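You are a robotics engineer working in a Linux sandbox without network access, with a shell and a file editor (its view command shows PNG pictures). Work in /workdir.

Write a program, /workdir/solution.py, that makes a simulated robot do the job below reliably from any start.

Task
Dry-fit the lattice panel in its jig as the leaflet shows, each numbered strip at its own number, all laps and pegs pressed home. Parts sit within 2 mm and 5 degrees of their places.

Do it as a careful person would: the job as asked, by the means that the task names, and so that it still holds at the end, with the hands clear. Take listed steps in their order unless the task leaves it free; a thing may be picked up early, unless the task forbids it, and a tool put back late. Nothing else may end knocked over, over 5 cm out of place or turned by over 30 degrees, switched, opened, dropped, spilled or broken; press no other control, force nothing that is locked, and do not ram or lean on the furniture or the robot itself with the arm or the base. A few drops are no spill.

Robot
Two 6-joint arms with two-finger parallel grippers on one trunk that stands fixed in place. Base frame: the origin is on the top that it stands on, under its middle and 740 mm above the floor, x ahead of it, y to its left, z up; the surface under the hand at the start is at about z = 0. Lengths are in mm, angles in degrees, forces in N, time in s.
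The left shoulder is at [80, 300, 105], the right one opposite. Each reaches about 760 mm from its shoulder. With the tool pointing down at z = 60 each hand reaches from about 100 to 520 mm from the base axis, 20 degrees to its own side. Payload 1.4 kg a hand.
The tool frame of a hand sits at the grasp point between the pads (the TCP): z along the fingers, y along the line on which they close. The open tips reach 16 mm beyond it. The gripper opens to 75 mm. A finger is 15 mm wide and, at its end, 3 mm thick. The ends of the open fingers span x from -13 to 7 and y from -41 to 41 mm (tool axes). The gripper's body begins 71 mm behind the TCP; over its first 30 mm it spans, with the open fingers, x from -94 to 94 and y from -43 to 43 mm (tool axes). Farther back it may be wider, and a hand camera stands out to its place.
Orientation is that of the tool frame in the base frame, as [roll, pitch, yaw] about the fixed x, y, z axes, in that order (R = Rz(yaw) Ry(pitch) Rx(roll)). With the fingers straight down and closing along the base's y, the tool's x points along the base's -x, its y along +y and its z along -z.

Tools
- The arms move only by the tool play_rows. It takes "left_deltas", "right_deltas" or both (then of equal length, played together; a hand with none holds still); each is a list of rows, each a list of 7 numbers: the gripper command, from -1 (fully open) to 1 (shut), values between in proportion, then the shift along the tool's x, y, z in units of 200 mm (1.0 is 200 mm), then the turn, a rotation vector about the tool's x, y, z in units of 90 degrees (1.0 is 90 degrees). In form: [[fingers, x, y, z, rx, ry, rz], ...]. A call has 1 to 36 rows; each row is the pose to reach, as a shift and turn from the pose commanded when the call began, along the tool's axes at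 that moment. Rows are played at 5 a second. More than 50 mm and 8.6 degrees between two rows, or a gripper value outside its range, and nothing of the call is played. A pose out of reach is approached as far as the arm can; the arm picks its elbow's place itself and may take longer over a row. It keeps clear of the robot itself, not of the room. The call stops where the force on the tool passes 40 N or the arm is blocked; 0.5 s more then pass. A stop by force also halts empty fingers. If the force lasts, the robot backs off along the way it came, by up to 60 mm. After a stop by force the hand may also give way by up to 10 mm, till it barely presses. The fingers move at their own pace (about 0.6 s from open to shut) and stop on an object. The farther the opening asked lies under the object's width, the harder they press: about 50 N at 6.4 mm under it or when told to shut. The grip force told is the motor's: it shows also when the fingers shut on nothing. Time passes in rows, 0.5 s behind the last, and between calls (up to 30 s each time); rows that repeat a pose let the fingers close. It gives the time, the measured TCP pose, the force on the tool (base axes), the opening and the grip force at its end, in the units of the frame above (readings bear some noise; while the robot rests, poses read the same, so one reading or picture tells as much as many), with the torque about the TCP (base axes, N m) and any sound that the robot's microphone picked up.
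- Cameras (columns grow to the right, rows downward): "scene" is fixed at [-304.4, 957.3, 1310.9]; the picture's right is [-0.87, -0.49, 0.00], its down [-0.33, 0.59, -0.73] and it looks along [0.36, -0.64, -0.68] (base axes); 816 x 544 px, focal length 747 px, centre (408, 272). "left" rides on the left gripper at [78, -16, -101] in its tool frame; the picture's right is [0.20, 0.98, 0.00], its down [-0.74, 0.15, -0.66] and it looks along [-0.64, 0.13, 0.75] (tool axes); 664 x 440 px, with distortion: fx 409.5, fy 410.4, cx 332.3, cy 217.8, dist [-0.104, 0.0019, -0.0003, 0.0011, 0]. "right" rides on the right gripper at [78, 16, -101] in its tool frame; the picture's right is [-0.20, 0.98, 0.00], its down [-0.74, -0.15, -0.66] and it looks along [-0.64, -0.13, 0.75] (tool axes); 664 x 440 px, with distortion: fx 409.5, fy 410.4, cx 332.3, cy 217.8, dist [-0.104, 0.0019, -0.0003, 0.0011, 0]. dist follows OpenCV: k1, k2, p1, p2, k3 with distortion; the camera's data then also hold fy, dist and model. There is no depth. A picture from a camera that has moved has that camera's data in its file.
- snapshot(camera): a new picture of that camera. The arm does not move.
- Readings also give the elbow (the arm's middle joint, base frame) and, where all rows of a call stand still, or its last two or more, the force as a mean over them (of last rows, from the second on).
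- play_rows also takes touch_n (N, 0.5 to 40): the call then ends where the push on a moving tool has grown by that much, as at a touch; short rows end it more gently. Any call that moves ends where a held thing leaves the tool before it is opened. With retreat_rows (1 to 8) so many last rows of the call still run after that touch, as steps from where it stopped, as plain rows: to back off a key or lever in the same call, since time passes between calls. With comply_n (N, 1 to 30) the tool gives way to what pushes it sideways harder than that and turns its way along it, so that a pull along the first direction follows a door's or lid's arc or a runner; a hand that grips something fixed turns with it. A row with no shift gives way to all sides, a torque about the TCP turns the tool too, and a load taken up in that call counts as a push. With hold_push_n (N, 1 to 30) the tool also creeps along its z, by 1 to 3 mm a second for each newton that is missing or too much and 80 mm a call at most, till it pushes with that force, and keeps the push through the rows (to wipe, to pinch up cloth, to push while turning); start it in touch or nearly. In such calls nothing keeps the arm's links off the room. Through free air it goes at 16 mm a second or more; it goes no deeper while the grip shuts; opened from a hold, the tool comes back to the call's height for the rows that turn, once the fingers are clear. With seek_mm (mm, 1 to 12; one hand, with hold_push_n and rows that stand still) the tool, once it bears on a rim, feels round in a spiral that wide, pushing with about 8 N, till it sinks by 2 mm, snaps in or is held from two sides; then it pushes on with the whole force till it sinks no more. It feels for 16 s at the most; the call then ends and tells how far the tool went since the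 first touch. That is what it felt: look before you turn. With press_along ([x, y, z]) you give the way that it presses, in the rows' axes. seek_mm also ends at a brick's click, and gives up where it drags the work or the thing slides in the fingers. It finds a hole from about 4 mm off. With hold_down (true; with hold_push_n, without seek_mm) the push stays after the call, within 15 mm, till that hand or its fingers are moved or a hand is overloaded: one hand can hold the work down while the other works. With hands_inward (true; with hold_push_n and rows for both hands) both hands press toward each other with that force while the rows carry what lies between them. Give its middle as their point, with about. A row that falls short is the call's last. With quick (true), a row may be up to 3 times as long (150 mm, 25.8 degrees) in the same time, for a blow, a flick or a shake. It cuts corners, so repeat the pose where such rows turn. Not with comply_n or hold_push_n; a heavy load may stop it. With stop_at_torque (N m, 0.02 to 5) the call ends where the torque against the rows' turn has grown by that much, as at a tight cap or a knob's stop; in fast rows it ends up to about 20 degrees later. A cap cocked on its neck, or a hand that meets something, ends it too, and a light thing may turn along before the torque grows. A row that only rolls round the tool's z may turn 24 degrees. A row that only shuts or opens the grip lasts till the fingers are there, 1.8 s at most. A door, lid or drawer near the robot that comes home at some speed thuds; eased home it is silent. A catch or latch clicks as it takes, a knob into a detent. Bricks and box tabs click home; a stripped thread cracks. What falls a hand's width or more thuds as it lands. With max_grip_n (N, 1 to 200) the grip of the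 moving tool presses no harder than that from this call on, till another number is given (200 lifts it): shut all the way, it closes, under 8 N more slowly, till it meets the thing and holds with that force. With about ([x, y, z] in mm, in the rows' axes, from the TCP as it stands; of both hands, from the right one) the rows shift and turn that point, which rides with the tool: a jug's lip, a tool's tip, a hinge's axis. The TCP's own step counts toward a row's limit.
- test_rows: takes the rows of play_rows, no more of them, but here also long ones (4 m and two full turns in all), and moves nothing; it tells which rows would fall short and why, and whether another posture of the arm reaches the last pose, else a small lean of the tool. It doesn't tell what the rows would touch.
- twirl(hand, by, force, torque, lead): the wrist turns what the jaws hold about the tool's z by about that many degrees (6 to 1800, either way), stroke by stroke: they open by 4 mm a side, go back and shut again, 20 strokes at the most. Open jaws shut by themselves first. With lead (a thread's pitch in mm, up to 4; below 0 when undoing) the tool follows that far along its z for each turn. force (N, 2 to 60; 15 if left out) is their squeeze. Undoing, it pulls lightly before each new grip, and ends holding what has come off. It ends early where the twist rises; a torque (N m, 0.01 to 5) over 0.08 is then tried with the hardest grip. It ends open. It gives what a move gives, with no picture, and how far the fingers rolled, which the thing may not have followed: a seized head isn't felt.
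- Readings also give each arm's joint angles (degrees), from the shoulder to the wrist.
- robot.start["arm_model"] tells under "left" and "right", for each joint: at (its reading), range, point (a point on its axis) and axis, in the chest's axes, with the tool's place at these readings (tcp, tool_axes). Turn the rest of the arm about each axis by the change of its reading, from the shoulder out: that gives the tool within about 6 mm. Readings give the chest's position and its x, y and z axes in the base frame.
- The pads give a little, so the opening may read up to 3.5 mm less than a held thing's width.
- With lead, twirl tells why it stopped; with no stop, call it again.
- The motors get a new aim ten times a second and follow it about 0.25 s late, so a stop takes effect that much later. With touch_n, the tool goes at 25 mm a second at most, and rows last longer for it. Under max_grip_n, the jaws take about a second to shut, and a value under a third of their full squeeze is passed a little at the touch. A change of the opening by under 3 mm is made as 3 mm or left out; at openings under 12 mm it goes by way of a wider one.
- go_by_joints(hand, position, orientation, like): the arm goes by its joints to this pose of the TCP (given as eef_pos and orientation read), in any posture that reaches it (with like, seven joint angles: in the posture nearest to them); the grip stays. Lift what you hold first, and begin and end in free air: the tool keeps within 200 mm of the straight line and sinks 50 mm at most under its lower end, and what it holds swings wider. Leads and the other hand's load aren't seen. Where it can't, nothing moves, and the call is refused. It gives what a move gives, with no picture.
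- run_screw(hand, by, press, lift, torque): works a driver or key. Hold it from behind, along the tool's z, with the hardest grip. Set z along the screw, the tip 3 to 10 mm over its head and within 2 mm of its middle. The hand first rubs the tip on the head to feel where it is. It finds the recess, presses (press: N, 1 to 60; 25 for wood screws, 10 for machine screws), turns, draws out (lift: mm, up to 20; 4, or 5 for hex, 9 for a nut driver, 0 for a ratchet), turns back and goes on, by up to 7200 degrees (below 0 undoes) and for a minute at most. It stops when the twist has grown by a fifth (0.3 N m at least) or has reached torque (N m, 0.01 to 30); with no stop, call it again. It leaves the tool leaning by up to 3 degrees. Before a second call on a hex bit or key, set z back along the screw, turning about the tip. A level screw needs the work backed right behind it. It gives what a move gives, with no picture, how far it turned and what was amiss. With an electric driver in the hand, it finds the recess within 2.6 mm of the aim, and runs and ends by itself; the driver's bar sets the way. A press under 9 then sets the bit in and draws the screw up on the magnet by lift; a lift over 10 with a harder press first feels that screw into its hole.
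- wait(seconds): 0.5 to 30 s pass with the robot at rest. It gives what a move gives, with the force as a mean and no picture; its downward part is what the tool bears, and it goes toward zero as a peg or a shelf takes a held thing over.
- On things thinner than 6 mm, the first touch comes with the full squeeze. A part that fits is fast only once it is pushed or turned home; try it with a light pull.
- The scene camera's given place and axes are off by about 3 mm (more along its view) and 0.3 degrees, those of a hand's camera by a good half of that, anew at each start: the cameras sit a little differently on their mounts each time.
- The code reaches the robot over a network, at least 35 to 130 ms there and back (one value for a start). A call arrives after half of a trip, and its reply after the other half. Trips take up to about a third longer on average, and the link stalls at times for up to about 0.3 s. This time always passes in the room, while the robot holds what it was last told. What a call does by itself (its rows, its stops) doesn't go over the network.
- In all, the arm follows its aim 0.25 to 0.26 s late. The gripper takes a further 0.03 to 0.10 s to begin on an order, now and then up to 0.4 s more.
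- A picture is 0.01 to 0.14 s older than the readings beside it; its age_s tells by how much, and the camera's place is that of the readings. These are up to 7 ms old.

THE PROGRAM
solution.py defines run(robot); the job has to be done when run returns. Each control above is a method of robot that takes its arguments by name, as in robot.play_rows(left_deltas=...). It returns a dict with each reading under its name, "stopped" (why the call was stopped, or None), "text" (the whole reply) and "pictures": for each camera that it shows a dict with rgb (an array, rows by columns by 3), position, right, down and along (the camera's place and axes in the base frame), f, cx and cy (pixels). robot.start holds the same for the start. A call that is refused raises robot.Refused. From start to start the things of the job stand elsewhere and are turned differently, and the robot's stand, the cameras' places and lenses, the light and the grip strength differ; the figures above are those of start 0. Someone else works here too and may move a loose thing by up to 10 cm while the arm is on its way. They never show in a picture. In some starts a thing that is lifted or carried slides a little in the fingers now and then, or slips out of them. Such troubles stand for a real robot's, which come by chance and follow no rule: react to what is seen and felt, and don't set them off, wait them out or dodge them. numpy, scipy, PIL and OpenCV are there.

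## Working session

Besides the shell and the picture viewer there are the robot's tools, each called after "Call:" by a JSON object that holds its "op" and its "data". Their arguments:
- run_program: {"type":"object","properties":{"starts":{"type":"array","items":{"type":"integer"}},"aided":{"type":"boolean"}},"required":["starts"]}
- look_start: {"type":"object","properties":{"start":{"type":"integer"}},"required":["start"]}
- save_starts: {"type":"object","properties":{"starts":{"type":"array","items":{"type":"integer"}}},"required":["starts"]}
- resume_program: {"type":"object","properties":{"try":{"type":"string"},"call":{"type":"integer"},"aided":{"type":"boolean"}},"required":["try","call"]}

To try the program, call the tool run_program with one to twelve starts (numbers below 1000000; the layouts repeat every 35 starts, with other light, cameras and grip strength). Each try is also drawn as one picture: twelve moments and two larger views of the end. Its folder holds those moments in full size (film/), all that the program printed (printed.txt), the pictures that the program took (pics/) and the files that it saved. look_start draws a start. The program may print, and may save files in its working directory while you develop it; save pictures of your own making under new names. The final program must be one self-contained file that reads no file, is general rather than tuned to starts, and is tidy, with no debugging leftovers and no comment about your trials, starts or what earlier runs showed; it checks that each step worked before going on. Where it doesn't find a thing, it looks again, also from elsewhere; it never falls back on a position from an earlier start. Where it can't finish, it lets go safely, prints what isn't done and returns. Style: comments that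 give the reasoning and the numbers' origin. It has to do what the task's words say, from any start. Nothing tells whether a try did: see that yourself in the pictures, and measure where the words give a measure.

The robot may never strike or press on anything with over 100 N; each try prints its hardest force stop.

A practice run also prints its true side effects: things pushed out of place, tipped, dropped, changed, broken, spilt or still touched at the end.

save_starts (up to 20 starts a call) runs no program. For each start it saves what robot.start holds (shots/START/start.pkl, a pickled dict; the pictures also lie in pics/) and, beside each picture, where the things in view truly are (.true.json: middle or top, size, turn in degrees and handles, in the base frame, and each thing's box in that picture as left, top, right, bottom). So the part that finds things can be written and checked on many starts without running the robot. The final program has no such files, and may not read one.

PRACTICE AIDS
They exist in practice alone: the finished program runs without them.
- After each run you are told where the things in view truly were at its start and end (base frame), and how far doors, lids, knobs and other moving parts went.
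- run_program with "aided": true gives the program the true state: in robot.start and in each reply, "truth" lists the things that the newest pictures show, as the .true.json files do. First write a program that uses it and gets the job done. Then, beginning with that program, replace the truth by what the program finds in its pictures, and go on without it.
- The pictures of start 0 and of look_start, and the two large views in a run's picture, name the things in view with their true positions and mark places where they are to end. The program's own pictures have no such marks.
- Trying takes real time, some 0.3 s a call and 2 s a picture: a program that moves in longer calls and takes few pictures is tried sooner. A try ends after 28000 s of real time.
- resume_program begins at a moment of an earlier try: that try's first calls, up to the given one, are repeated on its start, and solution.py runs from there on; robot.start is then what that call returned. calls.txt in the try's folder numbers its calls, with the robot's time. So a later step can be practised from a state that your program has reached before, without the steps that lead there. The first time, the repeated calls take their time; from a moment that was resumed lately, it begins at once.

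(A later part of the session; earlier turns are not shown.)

View /workdir/tmp/a.png

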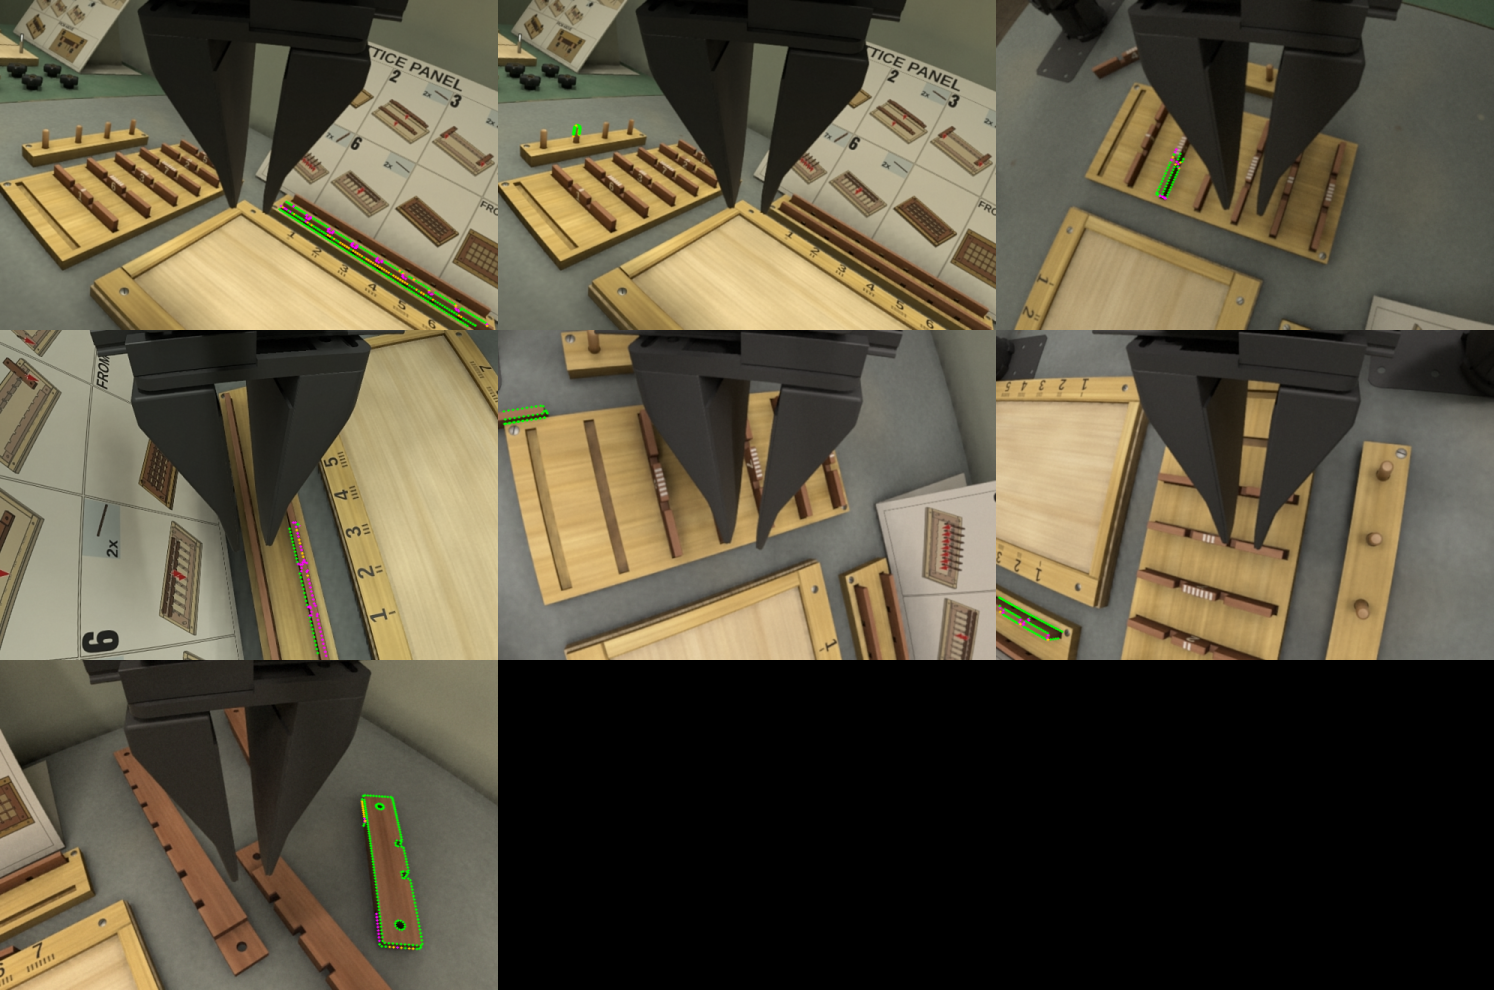

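```bash
cd /workdir && wc -l src/*.py && ls dev tmp runs
```

```text
    72 src/a_geometry.py
   244 src/b_things.py
   230 src/c_vision.py
   362 src/d_arm.py
   220 src/e_finding.py
   180 src/f_planning.py
   347 src/g_workshop.py
   227 src/h_handling.py
   327 src/j_job.py
  2209 total
dev:
base.py
boot.py
build.sh
cal0.py
dbg.py
e1.py
e2.py
e3.py
e4.py
fing.py
geo0.py
geo1.py
geo2.py
geo3.py
kin0.py
lib.py
mock.py
mont.py
ovl.py
rect.py
stat.py
tri.py
vis0.py
x1.py
x2.py
x3.py
x4.py
x5.py
xlib.py

runs:
003_start5
004_start0
005_start3
006_start2
007_start2
008_start2
009_start3
010_start3
011_start3
012_start3
013_start3
014_start3
015_start3
016_start3
017_start3
018_start3
019_start3
020_start3
021_start3
022_start3
023_start3
024_start0
024_start1
024_start3
024_start4
026_start0
026_start17
026_start4
027_start10
027_start12
027_start13
027_start2
027_start21
027_start23
027_start5
027_start7
027_start8
027_start9

tmp:
a.png
b.png
ba.pkl
bar.pkl
cams.pkl
e.pkl
i1.py
i2.py
i3.py
jig.pkl
k1.py
keep.pkl
m0.txt
m1.py
m1.txt
m2.py
m3.py
m4.py
p1.py
p2.py
p3.py
p4.py
p5.py
r1.py
r2.py
r3.py
s1.py
s2.py
s3.py
s4.py
seat.pkl
src_ctx5
truth.txt
v1.py
v2.py
v3.py
```

```bash
cd /workdir && cat src/a_*.py src/b_*.py
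```

```text
"""Dry-fits the lattice panel: stiles, rails, pegs, numbered cross strips, long strips.

Lengths are in mm, angles in degrees, forces in N. The world frame is the jig's: its origin lies
on the bench under the jig's middle, y runs along the stiles toward number 1, and z is up.
"""
import itertools

import cv2
import numpy as np
from scipy.ndimage import maximum_filter1d
from scipy.spatial import ConvexHull
from scipy.spatial.transform import Rotation

# ------------------------------------------------------------------------------------------------
# Poses (4 x 4 matrices; all helpers also take stacks of them)
# ------------------------------------------------------------------------------------------------

X, Y, Z = range(3)
norm = np.linalg.norm


def pose(place=(0, 0, 0), axes=np.eye(3)):
    place = np.asarray(place, float)
    T = np.zeros(np.broadcast_shapes(place.shape[:-1], np.shape(axes)[:-2]) + (4, 4))
    T[..., :3, :3], T[..., :3, 3], T[..., 3, 3] = axes, place, 1
    return T


def shift(x=0, y=0, z=0):
    return pose(np.stack(np.broadcast_arrays(x, y, z), -1))


def up(T, height):
    return shift(z=height) @ T


def turn(axis, degrees):
    c, s = np.cos(np.radians(degrees)), np.sin(np.radians(degrees))
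    i, j = (axis + 1) % 3, (axis + 2) % 3
    T = np.zeros(np.shape(c) + (4, 4))
    T[..., i, i], T[..., i, j], T[..., j, i], T[..., j, j] = c, -s, s, c
    T[..., axis, axis] = T[..., 3, 3] = 1
    return T


def inv(T):
    axes = np.swapaxes(T[..., :3, :3], -1, -2)
    return pose(-(axes @ T[..., :3, 3:])[..., 0], axes)


def apply(T, points):
    """Maps points (N x 3) by a pose, or by each pose of a stack."""
    moved = np.asarray(points, float) @ np.swapaxes(T[..., :3, :3], -1, -2)
    return moved + (T[:3, 3] if T.ndim == 2 else T[..., None, :3, 3])


def twist(x):
    """The pose of a shift x[:3] and a rotation vector x[3:]."""
    x = np.asarray(x, float)
    axes = Rotation.from_rotvec(np.radians(x[..., 3:]).reshape(-1, 3)).as_matrix()
    return pose(x[..., :3], axes.reshape(x.shape[:-1] + (3, 3)))


def untwist(T):
    vector = Rotation.from_matrix(T[..., :3, :3].reshape(-1, 3, 3)).as_rotvec(degrees=True)
    return np.concatenate([T[..., :3, 3], vector.reshape(T.shape[:-2] + (3,))], -1)


def variances(*deviations):
    return np.diag(np.square(deviations, dtype=float))


# ------------------------------------------------------------------------------------------------
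# The kit and the room. All sizes were measured in pictures from the robot's cameras.
# ------------------------------------------------------------------------------------------------

BENCH, PINE, PLY, WOOD, DOWEL, INK, STEEL, HOLE, BLACK, PAPER = range(10)
COLOURS = np.array([(100, 104, 102), (178, 152, 88), (182, 165, 128), (135, 90, 68),
                    (160, 120, 82), (100, 84, 40), (125, 125, 112), (45, 30, 24), (50, 50, 48),
                    (170, 170, 160)], float)

PITCH = 36        # of the lattice
TALLY = 3.7       # from one tally bar to the next, on the jig and on the strips
FLOOR = 12        # the jig's floor
FENCE = 18        # top of its fences
FRAME = 28        # top of stiles and rails in the jig
POCKET = (83.5, 173.5)
BENCH_AREA = (-395, 425, -600, 600)


class Shape:
    """Convex pieces to draw, points on their edges to measure, and blocks to keep clear of."""

    def __init__(self):
        self.pieces, self.blocks = [], []
        self.corners = np.zeros((0, 3))
        self.edges = np.zeros((0, 7))  # point, direction, material if it outlines a flat mark

    def hull(self, corners, material):
        corners = np.asarray(corners, float)
        planes = np.unique(ConvexHull(corners).equations.round(6), axis=0)
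        self.pieces.append((corners, planes, material))
        self.corners = np.vstack([self.corners, corners])

    def line(self, a, b, step=3.1, mark=-1):
        a, b = np.array(a, float), np.array(b, float)
        count = max(1, round(norm(b - a) / step))
        rows = [np.r_[a + (b - a) * (k + .5) / count, (b - a) / norm(b - a), mark]
                for k in range(count)]
        self.edges = np.vstack([self.edges, rows])

    def loft(self, rings, material, step=3.1):
        """A convex piece through polygons of equally many corners."""
        self.hull(np.vstack(rings), material)
        for ring in rings:
            for a, b in zip(ring, np.roll(ring, 1, 0)):
                self.line(a, b, step)
        for lower, upper in zip(rings, rings[1:]):
            for a, b in zip(lower, upper):
                self.line(a, b, step)

    def box(self, xs, ys, zs, material, step=3.1):
        outline = [(xs[0], ys[0]), (xs[1], ys[0]), (xs[1], ys[1]), (xs[0], ys[1])]
        self.loft([[(x, y, z) for x, y in outline] for z in zs], material, step)

    def disc(self, x, y, z, radius, material, facing=1):
        rim = circle(radius, z)[::facing] + (x, y, 0)
        for a, b in zip(rim, np.roll(rim, 1, 0)):
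            self.line(b, a, mark=material)

    def edges_at(self, T):
        return np.c_[apply(T, self.edges[:, :3]), self.edges[:, 3:6] @ T[:3, :3].T,
                     self.edges[:, 6]]

    def moved(self, T):
        shape = Shape()
        for corners, _, material in self.pieces:
            shape.hull(apply(T, corners), material)
        shape.edges = self.edges_at(T)
        return shape


def circle(radius, z):
    angles = np.radians(np.arange(0, 360, 30))
    return np.c_[radius * 1.02 * np.cos(angles), radius * 1.02 * np.sin(angles), np.full(12, z)]


def lands(half, cuts, width):
    """The stretches of -half..half that are left between cuts of that width."""
    ends = [-half] + [cut + side * width / 2 for cut in cuts for side in (-1, 1)] + [half]
    return list(zip(ends[::2], ends[1::2]))


def block(xs, ys, zs):
    """An obstacle: pose of its middle, half sizes, and a radius that it is blown up by."""
    return pose(np.mean([xs, ys, zs], 1)), np.ptp([xs, ys, zs], axis=1) / 2, 0


def capsule(a, b, radius):
    a, b = np.array(a, float), np.array(b, float)
    axes = np.linalg.svd((b - a)[None])[2].T
    return pose((a + b) / 2, axes), np.array([norm(b - a) / 2, 0, 0]), radius


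NUMBER_Y = {n: (4 - n) * PITCH for n in range(1, 8)}
CROSS_SLOTS = [shift(25 + 41 * k, 290, 7) @ turn(Z, 90) for k in range(-3, 4)]
LONG_SLOTS = [shift(170 + 19 * k, 0, 7) @ turn(Z, 90) for k in (-1, 1)]
PEG_SLOTS = [shift(25 + 45 * k, 405, 5) for k in (-1.5, -.5, .5, 1.5)]
CORNERS = [shift(x, y, FLOOR) for y in (-157, 157) for x in (67, -67)]


def jig_shape():
    shape = Shape()
    base = (-111.5, 111.5), (-189.5, 189.5), (0, FLOOR)
    shape.box(*base, PLY, 6)
    shape.blocks.append(block(*base))
    for side in (-1, 1):
        for axis, outer, half in ((X, 109.5, 187.5), (Y, 187.5, POCKET[X])):
            inner = POCKET[axis]  # with a lead-in chamfer, 1.6 wide and 2.1 high
            profile = np.array([(inner, FLOOR), (outer, FLOOR), (outer, FENCE),
                                (inner + 1.6, FENCE), (inner, FENCE - 2.1)]) * (side, 1)
            shape.loft([np.insert(profile, 1 - axis, end, 1) for end in (-half, half)], PINE, 5)
            spans = [(side * inner, side * outer), (-half, half)][::1 - 2 * axis]
            shape.blocks.append(block(*spans, (FLOOR, FENCE)))
        for y in (-165.2, 165.2):
            shape.disc(side * 97.5, y, FENCE, 3.6, STEEL)
        for number, middle in NUMBER_Y.items():
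            for y in middle + TALLY * (np.arange(number) - (number - 1) / 2):
                shape.line((side * 87, y, FENCE), (side * 92, y, FENCE), 2.5, INK)
    return shape


def rack_shape(slots, half_x, half_y, half_slot):
    """A board of 12 mm with slots along y, 7.5 wide and 5 deep."""
    shape = Shape()
    x, y = np.mean(slots, 0)[:2, 3]
    xs = (x - half_x, x + half_x)
    shape.box(xs, (y - half_y, y + half_y), (0, 7), PINE, 6)
    shape.blocks.append(block(xs, (y - half_y, y + half_y), (0, 12)))
    for a, b in lands(half_x, [slot[0, 3] - x for slot in slots], 7.5):
        shape.box((x + a, x + b), (y - half_slot, y + half_slot), (7, 12), PINE, 6)
    for side in (-1, 1):
        shape.box(xs, (y + side * half_slot, y + side * half_y), (7, 12), PINE, 6)
    return shape


def peg_block_shape():
    shape = Shape()
    spans = (-65, 115), (389, 421), (0, 16)
    shape.box(*spans, PINE, 4)
    shape.blocks.append(block(*spans))
    return shape


def leaflet_shape():
    """The leaflet leans back behind the long strips. It only hides things and is in the way."""
    shape = Shape()
    shape.hull([(x, y, z) for x, z in ((212, 0), (390, 260), (425, 260), (425, 0))
                for y in (-220, 220)], PAPER)
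    face = shift(215) @ turn(Y, 36) @ shift(60, 0, 150)
    shape.blocks.append((face, np.array([60, 218, 155]), 0))
    return shape


def room_shape():
    shape = Shape()
    far = (-2000, 2000)
    shape.blocks = [block((428, 900), far, far),                # the wall behind the leaflet
                    block(far, (-1200, -608), far),             # the wall beside the loose parts
                    block((-220, 430), (625, 1500), (0, 50)),   # the kit on the next table
                    block((200, 430), (690, 1500), (0, 260))]   # and its leaflet
    return shape


def frame_shape(half, shoulder, notches, lap):
    """A stile or rail: 32 x 16, notches 7 deep on its +y side, a half lap at each end."""
    shape = Shape()
    shape.box((-shoulder, shoulder), (-16, 9), (0, 16), WOOD)
    for xs in lands(shoulder, notches, 7.2):
        shape.box(xs, (9, 16), (0, 16), WOOD)
    for side in (-1, 1):
        shape.box((side * shoulder, side * half), (-16, 16), lap, WOOD)
        for z, facing in zip(lap, (-1, 1)):
            shape.disc(side * (half - 16), 0, z, 4.1, HOLE, facing)
    return shape


def strip_shape(half, notches, back, teeth):
    """A strip of 6 x 18 on edge: unbroken over the heights of back, notched over those of teeth."""
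    shape = Shape()
    shape.box((-half, half), (-3, 3), back, WOOD)
    for xs in lands(half, notches, 6.8):
        shape.box(xs, (-3, 3), teeth, WOOD)
    return shape


def peg_shape():
    shape = Shape()
    shape.loft([circle(2.8, 0), circle(4, 1.5), circle(4, 33.5), circle(2.8, 35)], DOWEL)
    return shape


class Kind:
    """A kind of part. Its frame lies under its middle, with x along its length.

    holds: where along x the fingers find unbroken sides; depth: how far down they may reach
    before a rack or fence is in the way; alike: the turns that leave the part as it was.
    """

    def __init__(self, name, count, shape, holds, depth, alike):
        self.name, self.count, self.shape = name, count, shape
        self.holds, self.depth, self.alike = holds, depth, alike
        self.length, self.width, self.height = np.ptp(shape.corners, axis=0)
        self.weight = 5.5e-6 * self.length * self.width * self.height  # hardwood, less the notches
        shape.blocks.append(block(*zip(shape.corners.min(0), shape.corners.max(0))))
        self.upright, self.origin = self, pose()
        self.flips = (0, 180) if len(alike) == 1 else (0,)  # the ways round that differ

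    def apart(self, A, B):
        """How far the part's corners move, at the most, between two poses."""
        moves = apply(A @ self.alike, self.shape.corners) - apply(B, self.shape.corners)
        return norm(moves, axis=2).max(1).min()

    def toppled(self, tumble, depth, alike=(0,), holds=None):
        """The same part as it may lie after a fall; origin is where its upright frame is then."""
        corners = apply(tumble, self.shape.corners)
        low, high = corners.min(0), corners.max(0)
        origin = shift(*-(low + high)[:2] / 2, -low[2]) @ tumble
        kind = Kind(self.name, self.count, self.shape.moved(origin), holds or self.holds, depth,
                    turn(Z, alike))
        kind.upright, kind.origin = self, origin
        return kind


SEVEN, TWO = sorted(NUMBER_Y.values()), (-PITCH / 2, PITCH / 2)
STILE = Kind('stile', 2, frame_shape(173, 140.6, SEVEN, (0, 8)),
             (-90, -54, -18, 18, 54, 90), 8, turn(Z, [0]))
RAIL = Kind('rail', 2, frame_shape(83, 50.4, TWO, (8, 16)), (-36, 0, 36), 8, turn(Z, [0]))
PEG = Kind('peg', 4, peg_shape(), (0,), 14, turn(Z, np.arange(0, 360, 15)))
CROSS = Kind('cross strip', 7, strip_shape(57.5, TWO, (0, 8.7), (8.7, 18)),
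             (-34, -5, 0, 5, 34), 10.5, turn(Z, [0, 180]))
LONG = Kind('long strip', 2, strip_shape(147.5, SEVEN, (9.3, 18), (0, 9.3)),
            (-90, -54, -18, 18, 54, 90), 10.5, turn(Z, [0, 180]))
KINDS = (STILE, RAIL, PEG, CROSS, LONG)
STANCES = [*KINDS, PEG.toppled(turn(Y, 90), 7, (0, 180), (-8, 8)),
           *(kind.toppled(turn(X, roll), 10) for kind in (STILE, RAIL) for roll in (90, 180, 270)),
           *(kind.toppled(turn(X, 90), 5) for kind in (CROSS, LONG)),
           *(kind.toppled(turn(X, 180), 10.5, (0, 180)) for kind in (CROSS, LONG))]
SLOTS = {CROSS: CROSS_SLOTS, LONG: LONG_SLOTS, PEG: PEG_SLOTS}

FIXTURE = [(shape, pose()) for shape in (
    jig_shape(), rack_shape(CROSS_SLOTS, 140, 66, 59.5), rack_shape(LONG_SLOTS, 30, 162, 149.5),
    peg_block_shape())]
LEAFLET, ROOM = (leaflet_shape(), pose()), (room_shape(), pose())
```

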